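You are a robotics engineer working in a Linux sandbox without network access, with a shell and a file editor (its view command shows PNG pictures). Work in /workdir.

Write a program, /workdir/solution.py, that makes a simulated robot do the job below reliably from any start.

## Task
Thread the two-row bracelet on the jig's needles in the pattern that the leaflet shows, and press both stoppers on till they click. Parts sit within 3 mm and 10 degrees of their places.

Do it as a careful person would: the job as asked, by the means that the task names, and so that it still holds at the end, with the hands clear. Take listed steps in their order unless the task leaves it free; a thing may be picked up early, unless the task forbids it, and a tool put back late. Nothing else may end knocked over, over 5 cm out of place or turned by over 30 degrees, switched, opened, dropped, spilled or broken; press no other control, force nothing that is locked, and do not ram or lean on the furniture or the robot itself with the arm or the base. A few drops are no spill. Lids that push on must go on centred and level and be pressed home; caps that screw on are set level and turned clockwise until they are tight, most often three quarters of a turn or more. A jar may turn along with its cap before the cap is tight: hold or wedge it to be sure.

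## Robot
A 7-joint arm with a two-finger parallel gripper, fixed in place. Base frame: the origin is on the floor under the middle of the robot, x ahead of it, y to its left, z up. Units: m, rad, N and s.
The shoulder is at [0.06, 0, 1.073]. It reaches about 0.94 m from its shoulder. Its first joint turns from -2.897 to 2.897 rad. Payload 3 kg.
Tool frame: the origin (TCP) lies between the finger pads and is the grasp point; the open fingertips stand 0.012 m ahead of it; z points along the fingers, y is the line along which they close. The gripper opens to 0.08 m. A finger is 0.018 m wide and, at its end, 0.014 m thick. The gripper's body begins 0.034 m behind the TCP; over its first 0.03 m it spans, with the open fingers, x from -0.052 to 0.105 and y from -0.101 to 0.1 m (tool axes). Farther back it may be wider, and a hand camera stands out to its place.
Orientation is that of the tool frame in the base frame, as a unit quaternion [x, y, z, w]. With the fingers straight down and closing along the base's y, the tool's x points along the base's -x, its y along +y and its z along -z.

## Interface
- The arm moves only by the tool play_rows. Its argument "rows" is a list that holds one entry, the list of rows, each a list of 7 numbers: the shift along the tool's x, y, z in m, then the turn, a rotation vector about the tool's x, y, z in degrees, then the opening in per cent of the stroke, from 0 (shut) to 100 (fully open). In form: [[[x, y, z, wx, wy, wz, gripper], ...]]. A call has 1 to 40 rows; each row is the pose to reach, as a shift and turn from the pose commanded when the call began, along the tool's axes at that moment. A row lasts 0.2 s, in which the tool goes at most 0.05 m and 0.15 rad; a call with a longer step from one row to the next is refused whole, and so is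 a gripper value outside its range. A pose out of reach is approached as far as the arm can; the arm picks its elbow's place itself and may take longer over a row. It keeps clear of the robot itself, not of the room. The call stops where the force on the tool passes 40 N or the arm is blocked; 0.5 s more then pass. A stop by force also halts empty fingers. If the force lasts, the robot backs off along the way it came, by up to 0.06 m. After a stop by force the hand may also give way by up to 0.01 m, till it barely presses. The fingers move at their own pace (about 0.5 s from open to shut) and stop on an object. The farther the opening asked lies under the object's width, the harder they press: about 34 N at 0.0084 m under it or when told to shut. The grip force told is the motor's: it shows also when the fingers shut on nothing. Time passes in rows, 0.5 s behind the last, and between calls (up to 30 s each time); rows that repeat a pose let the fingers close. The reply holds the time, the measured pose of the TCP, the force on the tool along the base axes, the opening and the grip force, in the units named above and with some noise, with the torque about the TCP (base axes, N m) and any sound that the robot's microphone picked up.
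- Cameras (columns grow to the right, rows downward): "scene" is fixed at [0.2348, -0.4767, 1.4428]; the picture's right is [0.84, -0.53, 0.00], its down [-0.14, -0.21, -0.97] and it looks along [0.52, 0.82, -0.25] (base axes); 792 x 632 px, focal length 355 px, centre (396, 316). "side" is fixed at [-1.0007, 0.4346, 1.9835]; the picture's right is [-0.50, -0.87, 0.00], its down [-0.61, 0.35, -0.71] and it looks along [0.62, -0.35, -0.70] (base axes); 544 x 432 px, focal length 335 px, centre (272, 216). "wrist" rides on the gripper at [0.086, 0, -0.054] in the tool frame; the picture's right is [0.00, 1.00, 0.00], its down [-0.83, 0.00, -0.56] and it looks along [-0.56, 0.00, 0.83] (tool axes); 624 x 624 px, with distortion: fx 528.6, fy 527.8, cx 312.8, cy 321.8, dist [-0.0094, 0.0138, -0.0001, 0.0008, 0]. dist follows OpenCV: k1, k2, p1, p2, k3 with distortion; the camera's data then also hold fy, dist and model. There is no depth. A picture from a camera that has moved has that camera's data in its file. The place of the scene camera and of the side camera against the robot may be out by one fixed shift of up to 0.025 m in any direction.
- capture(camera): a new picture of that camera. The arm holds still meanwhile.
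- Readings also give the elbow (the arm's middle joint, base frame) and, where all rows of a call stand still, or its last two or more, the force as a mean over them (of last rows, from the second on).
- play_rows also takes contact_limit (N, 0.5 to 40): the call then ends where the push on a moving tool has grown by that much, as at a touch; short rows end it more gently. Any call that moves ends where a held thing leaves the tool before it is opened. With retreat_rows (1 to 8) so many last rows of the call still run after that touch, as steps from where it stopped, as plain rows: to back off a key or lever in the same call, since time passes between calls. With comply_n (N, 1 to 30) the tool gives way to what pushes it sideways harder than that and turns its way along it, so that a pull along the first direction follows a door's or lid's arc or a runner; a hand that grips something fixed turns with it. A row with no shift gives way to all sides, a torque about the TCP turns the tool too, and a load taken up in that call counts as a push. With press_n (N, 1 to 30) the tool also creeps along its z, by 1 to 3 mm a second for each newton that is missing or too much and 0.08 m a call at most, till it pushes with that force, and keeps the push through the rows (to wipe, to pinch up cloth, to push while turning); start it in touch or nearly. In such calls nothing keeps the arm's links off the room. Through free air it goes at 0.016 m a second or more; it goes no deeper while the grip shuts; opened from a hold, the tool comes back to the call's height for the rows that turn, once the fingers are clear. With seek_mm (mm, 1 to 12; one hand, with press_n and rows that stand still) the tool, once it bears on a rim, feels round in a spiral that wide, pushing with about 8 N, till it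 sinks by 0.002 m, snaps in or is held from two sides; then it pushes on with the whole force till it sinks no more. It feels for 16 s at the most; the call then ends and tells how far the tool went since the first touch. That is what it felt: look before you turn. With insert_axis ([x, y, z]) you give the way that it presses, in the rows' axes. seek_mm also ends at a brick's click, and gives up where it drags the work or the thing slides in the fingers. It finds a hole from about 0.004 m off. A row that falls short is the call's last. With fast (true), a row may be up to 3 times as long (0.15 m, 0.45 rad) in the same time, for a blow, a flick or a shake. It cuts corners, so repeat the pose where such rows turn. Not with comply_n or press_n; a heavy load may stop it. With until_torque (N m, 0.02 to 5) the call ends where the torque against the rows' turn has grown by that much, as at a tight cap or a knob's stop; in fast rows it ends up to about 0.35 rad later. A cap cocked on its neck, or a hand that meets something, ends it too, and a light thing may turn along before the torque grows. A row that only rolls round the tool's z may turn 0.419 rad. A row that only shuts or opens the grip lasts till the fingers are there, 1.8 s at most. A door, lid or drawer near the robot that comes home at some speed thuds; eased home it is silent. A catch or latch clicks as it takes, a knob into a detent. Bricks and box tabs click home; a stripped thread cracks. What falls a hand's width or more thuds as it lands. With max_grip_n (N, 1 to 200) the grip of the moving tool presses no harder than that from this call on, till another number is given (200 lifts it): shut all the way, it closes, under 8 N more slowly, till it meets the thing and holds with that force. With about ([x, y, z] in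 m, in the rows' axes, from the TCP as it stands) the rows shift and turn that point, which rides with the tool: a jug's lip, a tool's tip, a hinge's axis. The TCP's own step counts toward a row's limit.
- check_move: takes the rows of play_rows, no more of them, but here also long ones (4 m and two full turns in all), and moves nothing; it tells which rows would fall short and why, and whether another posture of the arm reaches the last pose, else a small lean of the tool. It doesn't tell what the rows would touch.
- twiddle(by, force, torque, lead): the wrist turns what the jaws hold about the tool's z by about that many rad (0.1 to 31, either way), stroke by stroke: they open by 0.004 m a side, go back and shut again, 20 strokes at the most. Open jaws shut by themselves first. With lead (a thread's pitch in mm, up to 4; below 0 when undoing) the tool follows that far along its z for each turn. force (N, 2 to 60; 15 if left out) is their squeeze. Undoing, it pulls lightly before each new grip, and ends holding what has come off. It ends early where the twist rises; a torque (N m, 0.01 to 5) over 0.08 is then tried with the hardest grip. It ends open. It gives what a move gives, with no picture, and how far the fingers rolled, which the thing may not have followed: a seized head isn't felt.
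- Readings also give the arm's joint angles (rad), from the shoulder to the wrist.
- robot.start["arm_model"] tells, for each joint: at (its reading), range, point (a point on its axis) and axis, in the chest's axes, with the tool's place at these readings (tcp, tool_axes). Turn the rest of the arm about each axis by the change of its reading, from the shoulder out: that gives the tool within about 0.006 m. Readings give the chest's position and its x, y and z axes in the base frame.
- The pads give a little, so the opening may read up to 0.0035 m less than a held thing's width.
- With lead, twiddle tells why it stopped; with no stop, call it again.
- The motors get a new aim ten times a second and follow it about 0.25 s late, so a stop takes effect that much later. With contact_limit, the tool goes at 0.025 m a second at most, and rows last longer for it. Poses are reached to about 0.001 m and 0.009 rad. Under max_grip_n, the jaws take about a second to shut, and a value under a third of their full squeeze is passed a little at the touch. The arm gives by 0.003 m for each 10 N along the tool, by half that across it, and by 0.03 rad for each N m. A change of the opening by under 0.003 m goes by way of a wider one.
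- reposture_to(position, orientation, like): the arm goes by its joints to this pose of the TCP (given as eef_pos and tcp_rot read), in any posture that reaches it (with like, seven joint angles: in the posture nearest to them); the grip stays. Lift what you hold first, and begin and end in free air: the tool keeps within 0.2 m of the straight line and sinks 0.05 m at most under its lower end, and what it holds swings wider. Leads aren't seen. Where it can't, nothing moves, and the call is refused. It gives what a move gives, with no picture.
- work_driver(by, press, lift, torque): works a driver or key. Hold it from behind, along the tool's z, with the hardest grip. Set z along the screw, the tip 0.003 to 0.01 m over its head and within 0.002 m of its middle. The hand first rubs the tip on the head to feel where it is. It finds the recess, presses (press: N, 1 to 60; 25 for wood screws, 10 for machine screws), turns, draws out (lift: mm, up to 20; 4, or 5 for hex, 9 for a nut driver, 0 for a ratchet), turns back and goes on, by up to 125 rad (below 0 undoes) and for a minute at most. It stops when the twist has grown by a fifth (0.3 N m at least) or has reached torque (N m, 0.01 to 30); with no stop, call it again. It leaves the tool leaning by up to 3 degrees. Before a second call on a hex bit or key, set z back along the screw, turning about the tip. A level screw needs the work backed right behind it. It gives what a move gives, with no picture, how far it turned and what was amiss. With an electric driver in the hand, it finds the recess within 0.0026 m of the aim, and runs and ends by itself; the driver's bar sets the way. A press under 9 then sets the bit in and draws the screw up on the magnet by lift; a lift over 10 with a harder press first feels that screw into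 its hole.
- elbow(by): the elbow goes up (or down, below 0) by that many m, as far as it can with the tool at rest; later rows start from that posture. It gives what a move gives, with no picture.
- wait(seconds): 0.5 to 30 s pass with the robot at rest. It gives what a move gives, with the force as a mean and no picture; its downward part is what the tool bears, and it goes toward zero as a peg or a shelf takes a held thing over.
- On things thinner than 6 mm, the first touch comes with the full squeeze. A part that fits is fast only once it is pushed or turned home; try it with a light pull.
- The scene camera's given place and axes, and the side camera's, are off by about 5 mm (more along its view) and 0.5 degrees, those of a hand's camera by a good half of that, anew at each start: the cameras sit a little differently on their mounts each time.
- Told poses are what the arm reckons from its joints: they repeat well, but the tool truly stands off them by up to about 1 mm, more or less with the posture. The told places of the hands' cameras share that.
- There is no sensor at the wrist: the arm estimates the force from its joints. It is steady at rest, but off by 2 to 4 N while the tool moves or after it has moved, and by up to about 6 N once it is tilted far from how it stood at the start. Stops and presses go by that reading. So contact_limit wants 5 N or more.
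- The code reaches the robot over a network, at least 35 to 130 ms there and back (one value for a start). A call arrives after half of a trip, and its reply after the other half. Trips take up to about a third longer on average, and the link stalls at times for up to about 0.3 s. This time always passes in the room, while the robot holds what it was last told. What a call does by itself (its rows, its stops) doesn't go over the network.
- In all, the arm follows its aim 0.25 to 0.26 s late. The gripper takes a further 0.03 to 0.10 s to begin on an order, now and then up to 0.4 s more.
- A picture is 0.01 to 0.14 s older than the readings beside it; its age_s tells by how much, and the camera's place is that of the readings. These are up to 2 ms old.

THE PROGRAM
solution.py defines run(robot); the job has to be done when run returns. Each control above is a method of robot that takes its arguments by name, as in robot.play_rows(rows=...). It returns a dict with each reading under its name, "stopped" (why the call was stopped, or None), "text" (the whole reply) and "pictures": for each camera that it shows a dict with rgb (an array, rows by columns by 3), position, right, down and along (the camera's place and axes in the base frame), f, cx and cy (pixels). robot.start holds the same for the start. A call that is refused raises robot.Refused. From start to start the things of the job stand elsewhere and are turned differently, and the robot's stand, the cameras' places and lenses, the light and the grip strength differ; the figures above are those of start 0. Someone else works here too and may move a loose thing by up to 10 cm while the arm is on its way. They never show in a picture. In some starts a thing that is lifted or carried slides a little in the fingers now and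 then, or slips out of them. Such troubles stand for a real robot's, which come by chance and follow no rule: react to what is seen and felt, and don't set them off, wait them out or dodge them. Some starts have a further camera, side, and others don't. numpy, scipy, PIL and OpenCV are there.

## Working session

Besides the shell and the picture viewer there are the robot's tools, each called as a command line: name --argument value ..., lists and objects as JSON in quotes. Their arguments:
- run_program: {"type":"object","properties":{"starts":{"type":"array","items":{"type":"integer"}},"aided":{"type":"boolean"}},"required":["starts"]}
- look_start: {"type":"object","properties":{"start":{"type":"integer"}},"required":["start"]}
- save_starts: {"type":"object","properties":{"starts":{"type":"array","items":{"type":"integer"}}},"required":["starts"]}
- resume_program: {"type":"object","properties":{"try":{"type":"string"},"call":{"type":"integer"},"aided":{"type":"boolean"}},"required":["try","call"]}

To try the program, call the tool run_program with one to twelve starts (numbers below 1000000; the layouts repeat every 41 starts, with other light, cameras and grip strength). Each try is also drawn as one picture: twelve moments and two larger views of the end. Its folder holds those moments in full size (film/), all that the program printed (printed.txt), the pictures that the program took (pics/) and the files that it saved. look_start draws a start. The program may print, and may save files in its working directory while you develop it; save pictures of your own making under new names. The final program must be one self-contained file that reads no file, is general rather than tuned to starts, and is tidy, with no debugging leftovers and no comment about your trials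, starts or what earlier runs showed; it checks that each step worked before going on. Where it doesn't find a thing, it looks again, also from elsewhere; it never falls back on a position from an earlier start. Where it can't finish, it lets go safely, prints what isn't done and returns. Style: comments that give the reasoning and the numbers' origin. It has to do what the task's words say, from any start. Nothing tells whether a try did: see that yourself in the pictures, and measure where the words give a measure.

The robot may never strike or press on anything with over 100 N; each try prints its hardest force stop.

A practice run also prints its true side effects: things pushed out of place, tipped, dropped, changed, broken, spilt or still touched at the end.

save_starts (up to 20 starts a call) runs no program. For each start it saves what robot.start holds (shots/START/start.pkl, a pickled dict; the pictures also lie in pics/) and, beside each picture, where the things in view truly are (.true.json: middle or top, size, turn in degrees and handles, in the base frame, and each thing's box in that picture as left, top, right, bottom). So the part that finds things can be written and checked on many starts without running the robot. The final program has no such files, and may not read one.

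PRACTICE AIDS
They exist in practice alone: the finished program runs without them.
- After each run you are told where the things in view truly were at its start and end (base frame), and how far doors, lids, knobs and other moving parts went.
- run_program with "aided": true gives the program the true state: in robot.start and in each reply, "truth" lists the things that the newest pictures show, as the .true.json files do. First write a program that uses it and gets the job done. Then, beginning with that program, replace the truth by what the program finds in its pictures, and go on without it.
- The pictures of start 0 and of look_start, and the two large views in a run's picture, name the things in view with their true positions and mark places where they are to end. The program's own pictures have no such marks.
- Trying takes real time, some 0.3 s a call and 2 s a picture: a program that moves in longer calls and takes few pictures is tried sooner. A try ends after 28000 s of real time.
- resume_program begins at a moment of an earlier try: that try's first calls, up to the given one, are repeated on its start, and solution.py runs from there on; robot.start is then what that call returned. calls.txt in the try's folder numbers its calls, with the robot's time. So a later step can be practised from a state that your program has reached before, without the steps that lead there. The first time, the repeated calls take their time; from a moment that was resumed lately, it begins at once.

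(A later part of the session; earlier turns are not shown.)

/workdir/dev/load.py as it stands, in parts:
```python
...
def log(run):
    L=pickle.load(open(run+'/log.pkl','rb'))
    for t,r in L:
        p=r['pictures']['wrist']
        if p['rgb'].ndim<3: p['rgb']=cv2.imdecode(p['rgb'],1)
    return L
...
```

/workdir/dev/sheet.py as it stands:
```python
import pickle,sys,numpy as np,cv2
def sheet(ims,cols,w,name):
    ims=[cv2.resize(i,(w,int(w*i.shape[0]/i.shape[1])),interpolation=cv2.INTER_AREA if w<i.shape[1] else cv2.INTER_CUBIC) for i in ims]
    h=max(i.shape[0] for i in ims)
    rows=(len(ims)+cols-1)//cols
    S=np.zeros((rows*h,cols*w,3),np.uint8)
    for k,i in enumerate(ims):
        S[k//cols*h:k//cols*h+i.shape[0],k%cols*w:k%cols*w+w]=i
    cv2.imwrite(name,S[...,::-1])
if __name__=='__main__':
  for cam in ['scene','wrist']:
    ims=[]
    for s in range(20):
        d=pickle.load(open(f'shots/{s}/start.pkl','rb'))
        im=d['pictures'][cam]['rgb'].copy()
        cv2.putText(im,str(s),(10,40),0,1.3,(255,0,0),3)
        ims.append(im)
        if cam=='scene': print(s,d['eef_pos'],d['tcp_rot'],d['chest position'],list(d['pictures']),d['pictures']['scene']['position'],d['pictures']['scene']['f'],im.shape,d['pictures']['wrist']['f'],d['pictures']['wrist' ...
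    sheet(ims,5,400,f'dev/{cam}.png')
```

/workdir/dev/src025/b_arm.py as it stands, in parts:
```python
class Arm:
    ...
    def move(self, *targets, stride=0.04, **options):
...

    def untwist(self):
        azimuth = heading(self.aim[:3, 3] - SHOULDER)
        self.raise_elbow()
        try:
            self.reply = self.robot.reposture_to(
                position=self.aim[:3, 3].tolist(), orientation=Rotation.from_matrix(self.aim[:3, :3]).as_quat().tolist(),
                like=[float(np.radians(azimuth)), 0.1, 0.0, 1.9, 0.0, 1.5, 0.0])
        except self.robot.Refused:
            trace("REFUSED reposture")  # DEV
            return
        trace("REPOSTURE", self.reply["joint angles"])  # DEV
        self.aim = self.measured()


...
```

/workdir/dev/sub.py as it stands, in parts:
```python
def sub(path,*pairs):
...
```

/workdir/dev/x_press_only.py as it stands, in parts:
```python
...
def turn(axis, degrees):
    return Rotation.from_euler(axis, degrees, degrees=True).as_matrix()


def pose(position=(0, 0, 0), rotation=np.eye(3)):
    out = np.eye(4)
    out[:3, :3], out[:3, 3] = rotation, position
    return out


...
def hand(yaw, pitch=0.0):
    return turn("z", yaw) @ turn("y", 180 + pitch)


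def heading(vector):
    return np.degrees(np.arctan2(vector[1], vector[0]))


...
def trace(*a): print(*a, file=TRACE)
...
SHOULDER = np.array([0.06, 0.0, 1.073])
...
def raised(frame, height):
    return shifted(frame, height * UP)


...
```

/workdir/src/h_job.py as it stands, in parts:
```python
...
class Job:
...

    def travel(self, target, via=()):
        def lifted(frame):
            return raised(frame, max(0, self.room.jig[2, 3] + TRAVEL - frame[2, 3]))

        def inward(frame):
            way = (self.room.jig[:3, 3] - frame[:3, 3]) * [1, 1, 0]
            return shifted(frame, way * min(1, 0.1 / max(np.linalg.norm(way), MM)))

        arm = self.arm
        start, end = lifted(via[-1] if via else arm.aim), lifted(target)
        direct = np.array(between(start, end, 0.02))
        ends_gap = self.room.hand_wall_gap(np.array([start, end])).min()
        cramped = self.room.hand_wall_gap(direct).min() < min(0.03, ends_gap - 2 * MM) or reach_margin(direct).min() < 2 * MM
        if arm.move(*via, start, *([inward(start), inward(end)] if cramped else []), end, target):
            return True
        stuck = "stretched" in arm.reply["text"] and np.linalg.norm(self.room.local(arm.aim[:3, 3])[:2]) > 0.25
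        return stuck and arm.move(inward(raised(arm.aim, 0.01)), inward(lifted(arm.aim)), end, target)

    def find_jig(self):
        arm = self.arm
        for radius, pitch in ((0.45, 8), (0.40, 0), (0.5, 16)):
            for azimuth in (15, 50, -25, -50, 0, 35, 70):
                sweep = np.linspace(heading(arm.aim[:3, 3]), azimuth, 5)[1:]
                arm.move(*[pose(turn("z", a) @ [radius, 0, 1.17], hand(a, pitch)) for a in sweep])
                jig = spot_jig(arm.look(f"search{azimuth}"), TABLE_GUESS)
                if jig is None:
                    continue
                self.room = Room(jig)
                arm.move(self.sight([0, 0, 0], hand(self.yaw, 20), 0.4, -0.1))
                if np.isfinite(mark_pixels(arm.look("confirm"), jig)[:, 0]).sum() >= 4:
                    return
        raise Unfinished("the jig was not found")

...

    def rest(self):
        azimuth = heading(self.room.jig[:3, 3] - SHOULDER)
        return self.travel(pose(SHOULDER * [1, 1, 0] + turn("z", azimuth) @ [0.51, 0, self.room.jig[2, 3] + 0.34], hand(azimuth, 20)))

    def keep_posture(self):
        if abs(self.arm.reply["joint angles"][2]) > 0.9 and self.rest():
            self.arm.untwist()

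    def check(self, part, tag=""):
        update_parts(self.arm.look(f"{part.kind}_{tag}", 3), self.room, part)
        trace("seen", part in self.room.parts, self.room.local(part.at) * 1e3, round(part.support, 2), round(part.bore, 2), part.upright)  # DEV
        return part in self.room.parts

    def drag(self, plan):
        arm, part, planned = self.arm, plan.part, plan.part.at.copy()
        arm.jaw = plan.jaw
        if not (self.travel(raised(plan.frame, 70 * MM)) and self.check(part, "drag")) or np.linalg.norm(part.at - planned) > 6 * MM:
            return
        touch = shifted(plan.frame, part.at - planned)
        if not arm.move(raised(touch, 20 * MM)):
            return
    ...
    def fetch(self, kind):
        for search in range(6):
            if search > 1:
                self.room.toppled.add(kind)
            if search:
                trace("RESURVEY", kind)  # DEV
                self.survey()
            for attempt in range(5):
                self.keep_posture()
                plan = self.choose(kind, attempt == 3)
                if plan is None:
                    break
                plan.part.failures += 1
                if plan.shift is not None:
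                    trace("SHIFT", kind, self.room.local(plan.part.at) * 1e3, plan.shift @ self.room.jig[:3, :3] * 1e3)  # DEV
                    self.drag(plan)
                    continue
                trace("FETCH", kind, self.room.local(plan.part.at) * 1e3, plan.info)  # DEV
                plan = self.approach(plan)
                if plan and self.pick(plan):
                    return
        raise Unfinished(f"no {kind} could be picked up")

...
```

```bash
cd /workdir && cat dev/load.py; cat > dev/joints.py <<'E'
import sys,pickle,numpy as np
np.set_printoptions(precision=2,suppress=True,linewidth=200)
L=pickle.load(open(sys.argv[1]+'/log.pkl','rb'))
a,b=int(sys.argv[2]),int(sys.argv[3])
for i,(t,r) in list(enumerate(L))[a:b]:
    p=np.array(r['eef_pos']); print(i,t.ljust(18),np.array(r['joint angles']),'az',round(np.arctan2(p[1],p[0]-0.06),2),'r',round(np.hypot(p[1],p[0]-.06),2),np.array(r['elbow']))
E
python dev/joints.py runs/029_start49 84 126; grep -n "REPOSTURE\|REFUSED" runs/02[3-9]*/trace.txt | head -40
```

```text
import glob,sys,pickle,json,time,re
sys.path.insert(0,'dev')
from sheet import sheet
def trace(*a): pass
for f in sorted(glob.glob('src/*.py')): exec(compile(open(f).read(),f,'exec'))
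np.set_printoptions(precision=2,suppress=True,linewidth=180)
def truth(s):
    T={}
    for c in ['scene','wrist','side']:
        for t in json.load(open(f'shots/{s}/pics/000_{c}.true.json'))['things']: T[tuple(t['centre'])]=t
    return list(T.values())
def draw(im,view,part,k=1,col=(255,0,255)):
    for p in view.project(apply(part.frame,part.outline(view)[0])): cv2.circle(im,(int((p[0]+.5)*k*16-8),int((p[1]+.5)*k*16-8)),12,col,-1,cv2.LINE_AA,4)
def crop(view,part,r=40,size=200,text='',col=(255,0,255)):
    k=size/(2*r);c=np.round(view.project(part.at)).astype(int)
    im=cv2.getRectSubPix(view.rgb.astype(np.uint8),(2*r,2*r),(c[0]-0.5,c[1]-0.5));im=cv2.resize(im,(size,size),interpolation=cv2.INTER_CUBIC)
    for p in view.project(apply(part.frame,part.outline(view)[0])):
        q=(p-(c-r)+.5)*k-.5; cv2.circle(im,(int(q[0]*16),int(q[1]*16)),10,col,-1,cv2.LINE_AA,4)
    for i,t in enumerate(text.split('\n')): cv2.putText(im,t,(2,12+13*i),0,0.42,(255,255,0),1)
    return im
def log(run):
    L=pickle.load(open(run+'/log.pkl','rb'))
    for t,r in L:
        p=r['pictures']['wrist']
        if p['rgb'].ndim<3: p['rgb']=cv2.imdecode(p['rgb'],1)
    return L
def getview(r,margin=3):
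    v=View(r['pictures']['wrist'],r['fix']); v.tool=r['aim']
    for b in box_corners(fingers(r['opening'])): v.cover(apply(v.tool,b),margin)
    return v
def getroom(L):
    room=Room(L[0][1]['jig'],L[0][1]['white']); room.trays=L[0][1]['trays']; return room
84 cream_down         [ 2.81 -0.88 -2.08  2.59 -1.54  0.74 -0.2 ] az 1.05 r 0.38 [ 0.34 -0.02  1.24]
85 cream_shut         [ 2.81 -0.88 -2.08  2.59 -1.54  0.74 -0.2 ] az 1.05 r 0.38 [ 0.34 -0.02  1.24]
86 cream_above        [ 2.79 -0.79 -1.6   2.34 -0.96  1.04 -0.54] az 1.15 r 0.49 [0.3  0.   1.29]
87 cream_front        [ 2.39 -0.46 -1.22  2.59 -0.92  0.67  1.09] az 1.2 r 0.46 [ 0.2  -0.02  1.37]
88 spacer_look        [ 1.04  0.07  0.14  2.72 -0.3   0.23  0.73] az 1.21 r 0.42 [0.1  0.09 1.38]
89 spacer_down        [ 1.3   0.43 -0.19  2.61 -0.7  -0.03  1.09] az 1.22 r 0.42 [0.13 0.19 1.33]
90 spacer_shut        [ 1.3   0.43 -0.19  2.61 -0.7  -0.03  1.1 ] az 1.22 r 0.42 [0.13 0.19 1.33]
91 spacer_above       [ 1.    0.01  0.17  2.49 -0.13  0.51  0.5 ] az 1.17 r 0.5 [0.09 0.08 1.39]
92 spacer_front       [ 1.   -0.18  0.21  2.63 -0.15  0.45  0.56] az 1.19 r 0.47 [0.06 0.03 1.4 ]
93 cream_look         [ 1.42  0.03 -0.05  2.72 -0.01  0.39 -1.51] az 1.36 r 0.4 [0.08 0.09 1.39]
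94 cream_down         [ 1.39  0.38 -0.02  2.67  0.07  0.09 -1.58] az 1.36 r 0.4 [0.1  0.19 1.34]
95 cream_shut         [ 1.39  0.38 -0.02  2.67  0.07  0.09 -1.58] az 1.36 r 0.4 [0.1  0.19 1.34]
96 cream_above        [ 1.31  0.07 -0.12  2.38  0.01  0.69 -1.17] az 1.19 r 0.5 [0.1  0.1  1.38]
97 cream_front        [ 1.17 -0.17  0.02  2.62 -0.21  0.46  0.59] az 1.19 r 0.47 [0.07 0.03 1.4 ]
98 teal_look          [ 1.45  1.04  0.21  1.15 -0.37  0.57  0.32] az 1.59 r 0.84 [0.08 0.31 1.16]
99 teal_down          [ 1.49  1.26  0.17  1.   -0.39  0.48  0.33] az 1.59 r 0.84 [0.07 0.33 1.09]
100 teal_shut          [ 1.49  1.26  0.17  1.   -0.39  0.48  0.33] az 1.59 r 0.84 [0.07 0.33 1.09]
101 teal_above         [-0.52  0.69  1.5   2.48 -0.51  0.58 -0.98] az 1.14 r 0.49 [ 0.28 -0.03  1.31]
102 teal_front         [-1.17  0.23  2.34  2.59 -0.54  0.53  0.82] az 1.19 r 0.47 [0.12 0.01 1.39]
103 end_look           [ 0.73  0.44 -0.03  2.12 -0.04  0.45 -2.9 ] az 0.7 r 0.6 [0.22 0.14 1.32]
104 end_down           [ 0.71  0.68 -0.01  2.06 -0.07  0.28 -2.87] az 0.7 r 0.61 [0.26 0.17 1.27]
105 end_shut           [ 0.71  0.68 -0.01  2.06 -0.07  0.28 -2.87] az 0.7 r 0.61 [0.26 0.17 1.27]
106 end_above          [ 1.68  0.08 -0.48  2.36 -0.13  0.78 -1.06] az 1.17 r 0.49 [0.09 0.1  1.38]
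107 end_front          [ 1.55 -0.17 -0.37  2.58 -0.35  0.5   0.68] az 1.18 r 0.48 [0.09 0.02 1.4 ]
108 stopper_look       [ 1.69 -0.32 -1.17  2.93 -0.74  0.44 -1.21] az 0.73 r 0.32 [ 0.14 -0.06  1.38]
109 stopper_down       [ 2.72 -0.5  -2.35  2.74 -1.47  0.35 -0.67] az 0.72 r 0.32 [ 0.27 -0.03  1.32]
110 stopper_shut       [ 2.72 -0.5  -2.35  2.74 -1.47  0.35 -0.67] az 0.72 r 0.32 [ 0.27 -0.03  1.32]
111 stopper_above      [ 2.86 -0.84 -1.61  2.3  -1.    1.09 -0.48] az 1.18 r 0.5 [0.31 0.01 1.28]
112 stopper_above      [ 2.86 -0.93 -1.58  2.3  -1.07  1.15 -0.45] az 1.18 r 0.5 [0.33 0.01 1.26]
113 stopper_above      [ 2.85 -0.96 -1.57  2.3  -1.09  1.17 -0.44] az 1.18 r 0.5 [0.33 0.   1.25]
114 stopper_above      [ 2.85 -0.93 -1.58  2.3  -1.07  1.14 -0.45] az 1.19 r 0.5 [0.33 0.01 1.26]
115 sur-0.31           [ 2.6  -0.68 -1.75  1.77 -0.61  1.71  0.23] az 0.55 r 0.53 [ 0.28 -0.04  1.31]
116 sur-0.12           [ 2.86 -0.92 -1.58  1.78 -0.67  1.76  0.69] az 0.91 r 0.52 [0.33 0.01 1.26]
117 sur0.07            [ 2.85 -0.84 -1.62  1.8  -0.62  1.71  0.65] az 0.91 r 0.52 [0.31 0.01 1.28]
118 sur0.26            [ 2.86 -0.84 -1.62  1.8  -0.61  1.7   0.67] az 0.92 r 0.52 [0.31 0.01 1.28]
119 sur0.45            [ 2.86 -0.8  -1.64  1.82 -0.58  1.66  0.65] az 0.93 r 0.52 [0.3  0.01 1.29]
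120 plate-60           [ 2.78 -0.38 -1.6   2.36 -0.52  0.83  1.8 ] az 1.17 r 0.5 [0.2  0.03 1.36]
121 plate125           [ 2.82 -1.03 -1.5   2.29 -1.11  1.28 -1.05] az 1.17 r 0.5 [ 0.34 -0.01  1.24]
122 stopper_look       [ 0.85  0.18 -0.34  2.48  0.12  0.5  -1.94] az 0.5 r 0.48 [0.17 0.08 1.37]
123 stopper_down       [ 0.75  0.47 -0.19  2.42  0.35  0.27 -2.12] az 0.5 r 0.48 [0.23 0.14 1.32]
124 stopper_shut       [ 0.75  0.47 -0.19  2.42  0.35  0.27 -2.12] az 0.5 r 0.48 [0.23 0.14 1.32]
125 stopper_above      [ 1.36  0.07 -0.17  2.38  0.02  0.69 -1.18] az 1.19 r 0.5 [0.09 0.1  1.38]
runs/023_start14/trace.txt:434:REPOSTURE [0.037, 0.096, 0.028, 1.878, 0.0, 1.518, 0.0]
runs/023_start2/trace.txt:107:REPOSTURE [0.965, 0.099, 0.03, 1.873, 0.0, 1.52, -0.002]
runs/023_start2/trace.txt:376:REPOSTURE [0.946, 0.093, 0.052, 1.881, -0.005, 1.513, 0.002]
runs/023_start2/trace.txt:457:REPOSTURE [0.911, 0.099, 0.091, 1.876, -0.01, 1.518, 0.009]
runs/023_start4/trace.txt:362:REPOSTURE [0.85, 0.099, 0.017, 1.874, -0.003, 1.52, 0.009]
runs/023_start8/trace.txt:187:REPOSTURE [1.114, 0.093, 0.049, 1.883, 0.003, 1.51, 0.002]
runs/024_start16/trace.txt:451:REPOSTURE [0.176, 0.098, 0.017, 1.878, -0.003, 1.515, 0.003]
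runs/024_start17/trace.txt:159:REPOSTURE [0.159, 0.101, -0.028, 1.869, 0.005, 1.525, -0.007]
runs/024_start17/trace.txt:340:REPOSTURE [0.159, 0.098, -0.026, 1.874, 0.007, 1.524, -0.007]
runs/024_start17/trace.txt:365:REPOSTURE [0.112, 0.094, 0.021, 1.876, 0.005, 1.522, 0.002]
runs/024_start17/trace.txt:435:REPOSTURE [0.098, 0.094, 0.04, 1.878, -0.005, 1.522, 0.009]
runs/024_start18/trace.txt:302:REPOSTURE [0.815, 0.103, 0.054, 1.873, -0.007, 1.522, 0.012]
runs/024_start20/trace.txt:237:REPOSTURE [0.469, 0.096, 0.052, 1.878, -0.002, 1.52, 0.009]
runs/024_start20/trace.txt:284:REPOSTURE [0.449, 0.096, 0.075, 1.876, -0.007, 1.518, 0.003]
runs/024_start20/trace.txt:354:REPOSTURE [0.445, 0.096, 0.073, 1.878, -0.003, 1.52, 0.0]
runs/024_start20/trace.txt:446:REPOSTURE [0.489, 0.098, 0.031, 1.878, -0.003, 1.517, 0.01]
runs/024_start21/trace.txt:269:REPOSTURE [0.3, 0.099, 0.009, 1.876, 0.0, 1.517, 0.0]
runs/024_start21/trace.txt:317:REPOSTURE [0.272, 0.091, 0.038, 1.881, -0.002, 1.513, -0.005]
runs/024_start21/trace.txt:488:REPOSTURE [0.342, 0.096, -0.033, 1.876, 0.0, 1.517, -0.003]
runs/024_start22/trace.txt:378:REPOSTURE [-0.045, 0.103, 0.112, 1.869, -0.005, 1.524, 0.007]
runs/025_start23/trace.txt:173:REPOSTURE [0.244, 0.098, 0.068, 1.874, -0.007, 1.518, 0.007]
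runs/025_start23/trace.txt:266:REPOSTURE [0.269, 0.093, 0.042, 1.88, -0.003, 1.515, 0.005]
runs/025_start23/trace.txt:380:REPOSTURE [0.211, 0.091, 0.101, 1.888, -0.003, 1.503, 0.007]
runs/025_start24/trace.txt:375:REPOSTURE [0.202, 0.093, 0.073, 1.881, -0.007, 1.517, 0.014]
runs/025_start24/trace.txt:422:REPOSTURE [0.234, 0.094, 0.04, 1.878, -0.003, 1.52, 0.003]
runs/025_start25/trace.txt:127:REPOSTURE [0.133, 0.098, -0.01, 1.874, 0.0, 1.525, -0.002]
runs/025_start25/trace.txt:241:REPOSTURE [0.234, 0.098, -0.115, 1.874, 0.012, 1.52, -0.003]
runs/025_start26/trace.txt:127:REPOSTURE [0.091, 0.101, -0.028, 1.871, 0.005, 1.525, -0.002]
runs/025_start26/trace.txt:418:REPOSTURE [0.042, 0.096, 0.023, 1.878, -0.003, 1.518, 0.012]
runs/025_start27/trace.txt:478:REPOSTURE [-0.459, 0.094, 0.024, 1.88, 0.005, 1.517, 0.0]
runs/025_start6/trace.txt:220:REPOSTURE [1.037, 0.098, -0.045, 1.88, 0.005, 1.515, -0.009]
runs/025_start6/trace.txt:380:REPOSTURE [0.888, 0.089, 0.11, 1.887, -0.002, 1.511, 0.007]
runs/026_start19/trace.txt:473:REPOSTURE [-0.831, 0.099, 0.033, 1.876, -0.003, 1.517, 0.0]
runs/026_start24/trace.txt:82:REPOSTURE [0.319, 0.087, -0.051, 1.887, 0.005, 1.51, -0.014]
runs/026_start24/trace.txt:385:REPOSTURE [0.199, 0.096, 0.072, 1.874, 0.0, 1.522, 0.009]
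runs/026_start24/trace.txt:523:REPOSTURE [0.227, 0.096, 0.045, 1.876, -0.003, 1.522, 0.005]
runs/026_start24/trace.txt:1149:REPOSTURE [0.325, 0.101, -0.056, 1.868, 0.005, 1.529, -0.007]
runs/026_start9/trace.txt:251:REPOSTURE [-0.414, 0.094, -0.017, 1.881, -0.002, 1.515, 0.005]
runs/026_start9/trace.txt:363:REPOSTURE [-0.492, 0.093, 0.066, 1.883, -0.01, 1.513, 0.014]
runs/027_start19/trace.txt:136:REPOSTURE [-0.792, 0.096, -0.007, 1.878, 0.002, 1.52, 0.0]
```

```bash
cd /workdir && cat dev/sub.py && python - <<'E'
exec(open('dev/sub.py').read())
sub('h_job.py',
('''    def travel(self, target, via=()):
        def lifted(frame):''','''    def cross(self, target, via=()):
        def lifted(frame):'''),
('''    def find_jig(self):''','''    def rest(self):
        azimuth = heading(self.room.jig[:3, 3] - SHOULDER)
        return pose(SHOULDER * [1, 1, 0] + turn("z", azimuth) @ [0.51, 0, self.room.jig[2, 3] + 0.34], hand(azimuth, 20))

    def straighten(self):
        arm, rest = self.arm, self.rest()
        if not self.cross(rest):
            arm.move(raised(arm.aim, rest[2, 3] - arm.aim[2, 3]))
        if arm.aim[2, 3] > rest[2, 3] - 0.05:
            arm.untwist(rest)

    def travel(self, target, via=()):
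        arrived = self.cross(target, via)
        if abs(self.arm.reply["joint angles"][0]) < 2.75:
            return arrived
        trace("CORNERED", self.arm.reply["joint angles"])  # DEV
        self.straighten()
        return self.cross(target)

    def find_jig(self):'''),
(('''    def rest(self):
        azimuth = heading(self.room.jig[:3, 3] - SHOULDER)
        return self.travel(''','''    def check(self'''),''),
('''                self.keep_posture()
''','''                if abs(self.arm.reply["joint angles"][2]) > 0.9:
                    self.straighten()
'''),
('''            self.rest()

''','''            self.travel(self.rest())

'''))
sub('b_arm.py',
('''    def untwist(self):
        azimuth = heading(self.aim[:3, 3] - SHOULDER)
''','''    def untwist(self, target):
        azimuth = heading(target[:3, 3] - SHOULDER)
'''),
('position=self.aim[:3, 3].tolist(), orientation=Rotation.from_matrix(self.aim[:3, :3]).as_quat().tolist(),','position=target[:3, 3].tolist(), orientation=Rotation.from_matrix(target[:3, :3]).as_quat().tolist(),'))
E
sed -n 28,75p src/h_job.py; grep -n "def survey" -A26 src/h_job.py; grep -h "at its end" runs/02[3-9]*/trace.txt | grep -o "joint [0-9] at its end" | sort | uniq -c;  grep -l "at its end" runs/02[3-9]*/trace.txt
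```

```text
def sub(path,*pairs):
    s=open('/workdir/src/'+path).read()
    for a,b in pairs:
        if isinstance(a,tuple):
            i=s.index(a[0]); j=s.index(a[1],i); s=s[:i]+b+s[j:]
        else:
            assert a in s,(path,a)
            s=s.replace(a,b)
    open('/workdir/src/'+path,'w').write(s)
        ray = rotation @ self.arm.mount[:3, :3] @ [0, row, 1] / np.hypot(row, 1)
        return pose(apply(self.room.jig, point) - distance * ray - rotation @ self.arm.mount[:3, 3], rotation)

    def cross(self, target, via=()):
        def lifted(frame):
            return raised(frame, max(0, self.room.jig[2, 3] + TRAVEL - frame[2, 3]))

        def inward(frame):
            way = (self.room.jig[:3, 3] - frame[:3, 3]) * [1, 1, 0]
            return shifted(frame, way * min(1, 0.1 / max(np.linalg.norm(way), MM)))

        arm = self.arm
        start, end = lifted(via[-1] if via else arm.aim), lifted(target)
        direct = np.array(between(start, end, 0.02))
        ends_gap = self.room.hand_wall_gap(np.array([start, end])).min()
        cramped = self.room.hand_wall_gap(direct).min() < min(0.03, ends_gap - 2 * MM) or reach_margin(direct).min() < 2 * MM
        if arm.move(*via, start, *([inward(start), inward(end)] if cramped else []), end, target):
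            return True
        stuck = "stretched" in arm.reply["text"] and np.linalg.norm(self.room.local(arm.aim[:3, 3])[:2]) > 0.25
        return stuck and arm.move(inward(raised(arm.aim, 0.01)), inward(lifted(arm.aim)), end, target)

    def rest(self):
        azimuth = heading(self.room.jig[:3, 3] - SHOULDER)
        return pose(SHOULDER * [1, 1, 0] + turn("z", azimuth) @ [0.51, 0, self.room.jig[2, 3] + 0.34], hand(azimuth, 20))

    def straighten(self):
        arm, rest = self.arm, self.rest()
        if not self.cross(rest):
            arm.move(raised(arm.aim, rest[2, 3] - arm.aim[2, 3]))
        if arm.aim[2, 3] > rest[2, 3] - 0.05:
            arm.untwist(rest)

    def travel(self, target, via=()):
        arrived = self.cross(target, via)
        if abs(self.arm.reply["joint angles"][0]) < 2.75:
            return arrived
        trace("CORNERED", self.arm.reply["joint angles"])  # DEV
        self.straighten()
        return self.cross(target)

    def find_jig(self):
        arm = self.arm
        for radius, pitch in ((0.45, 8), (0.40, 0), (0.5, 16)):
            for azimuth in (15, 50, -25, -50, 0, 35, 70):
                sweep = np.linspace(heading(arm.aim[:3, 3]), azimuth, 5)[1:]
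                arm.move(*[pose(turn("z", a) @ [radius, 0, 1.17], hand(a, pitch)) for a in sweep])
                jig = spot_jig(arm.look(f"search{azimuth}"), TABLE_GUESS)
                if jig is None:
105:    def survey(self):
106-        room, views = self.room, []
107-        x, shift = ((-0.015, 0), (0.03, 0.07), (-0.06, -0.07))[self.surveys % 3]
108-        self.surveys += 1
109-        self.arm.jaw = STROKE
110-        for y in np.linspace(-0.38, 0.38, 5) + shift:
111-            stands = [self.sight([x, y, 0], hand(self.yaw, pitch), 0.39, -0.1) for pitch in (24, 16, 8, 0, -8, -16)]
112-            fit = (reach_margin(np.array(stands)) > 0.01) & (room.hand_wall_gap(np.array(stands)) > 0.02)
113-            if fit.any():
114-                self.travel(stands[fit.argmax()])
115-                views.append(self.arm.look(f"sur{y:.2f}"))
116-        for yaw in (-60, 125) if self.surveys > 1 else ():
117-            self.travel(self.over_jig(yaw))
118-            views.append(self.arm.look(f"plate{yaw}"))
119-        trays = find_trays(views, room.jig, room.white)
120-        room.trays = trays if len(trays) >= len(room.trays) else room.trays
121-        for view in views:
122-            update_parts(view, room)
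123-
124-    def check(self, part, tag=""):
125-        update_parts(self.arm.look(f"{part.kind}_{tag}", 3), self.room, part)
126-        trace("seen", part in self.room.parts, self.room.local(part.at) * 1e3, round(part.support, 2), round(part.bore, 2), part.upright)  # DEV
127-        return part in self.room.parts
128-
129-    def drag(self, plan):
130-        arm, part, planned = self.arm, plan.part, plan.part.at.copy()
131-        arm.jaw = plan.jaw
     19 joint 1 at its end
runs/029_start49/trace.txt
```

```bash
cd /workdir && cat dev/show.py; python dev/show.py runs/025_start23 "leaf|cal\(0,\)" 2 624
```

```text
exec(open('dev/load.py').read())
L=log(sys.argv[1]); ims=[]
for i,(tag,r) in enumerate(L):
    sel=sys.argv[2]
    if re.fullmatch(r'[\d,-]+',sel):
        if not any(int(s.split('-')[0])<=i<=int(s.split('-')[-1]) for s in sel.split(',')): continue
    elif not re.search(sel,tag): continue
    im=r['pictures']['wrist']['rgb'].copy()
    if len(sys.argv)>5: x0,y0,x1,y1=map(int,sys.argv[5].split(',')); im=im[y0:y1,x0:x1].copy()
    cv2.putText(im,f'{i} {tag}',(5,22),0,0.7*im.shape[1]/624+0.15,(255,0,0),1+(im.shape[1]>400)); ims.append(im)
sheet(ims,int(sys.argv[3]),int(sys.argv[4]),'dev/a.png')
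```

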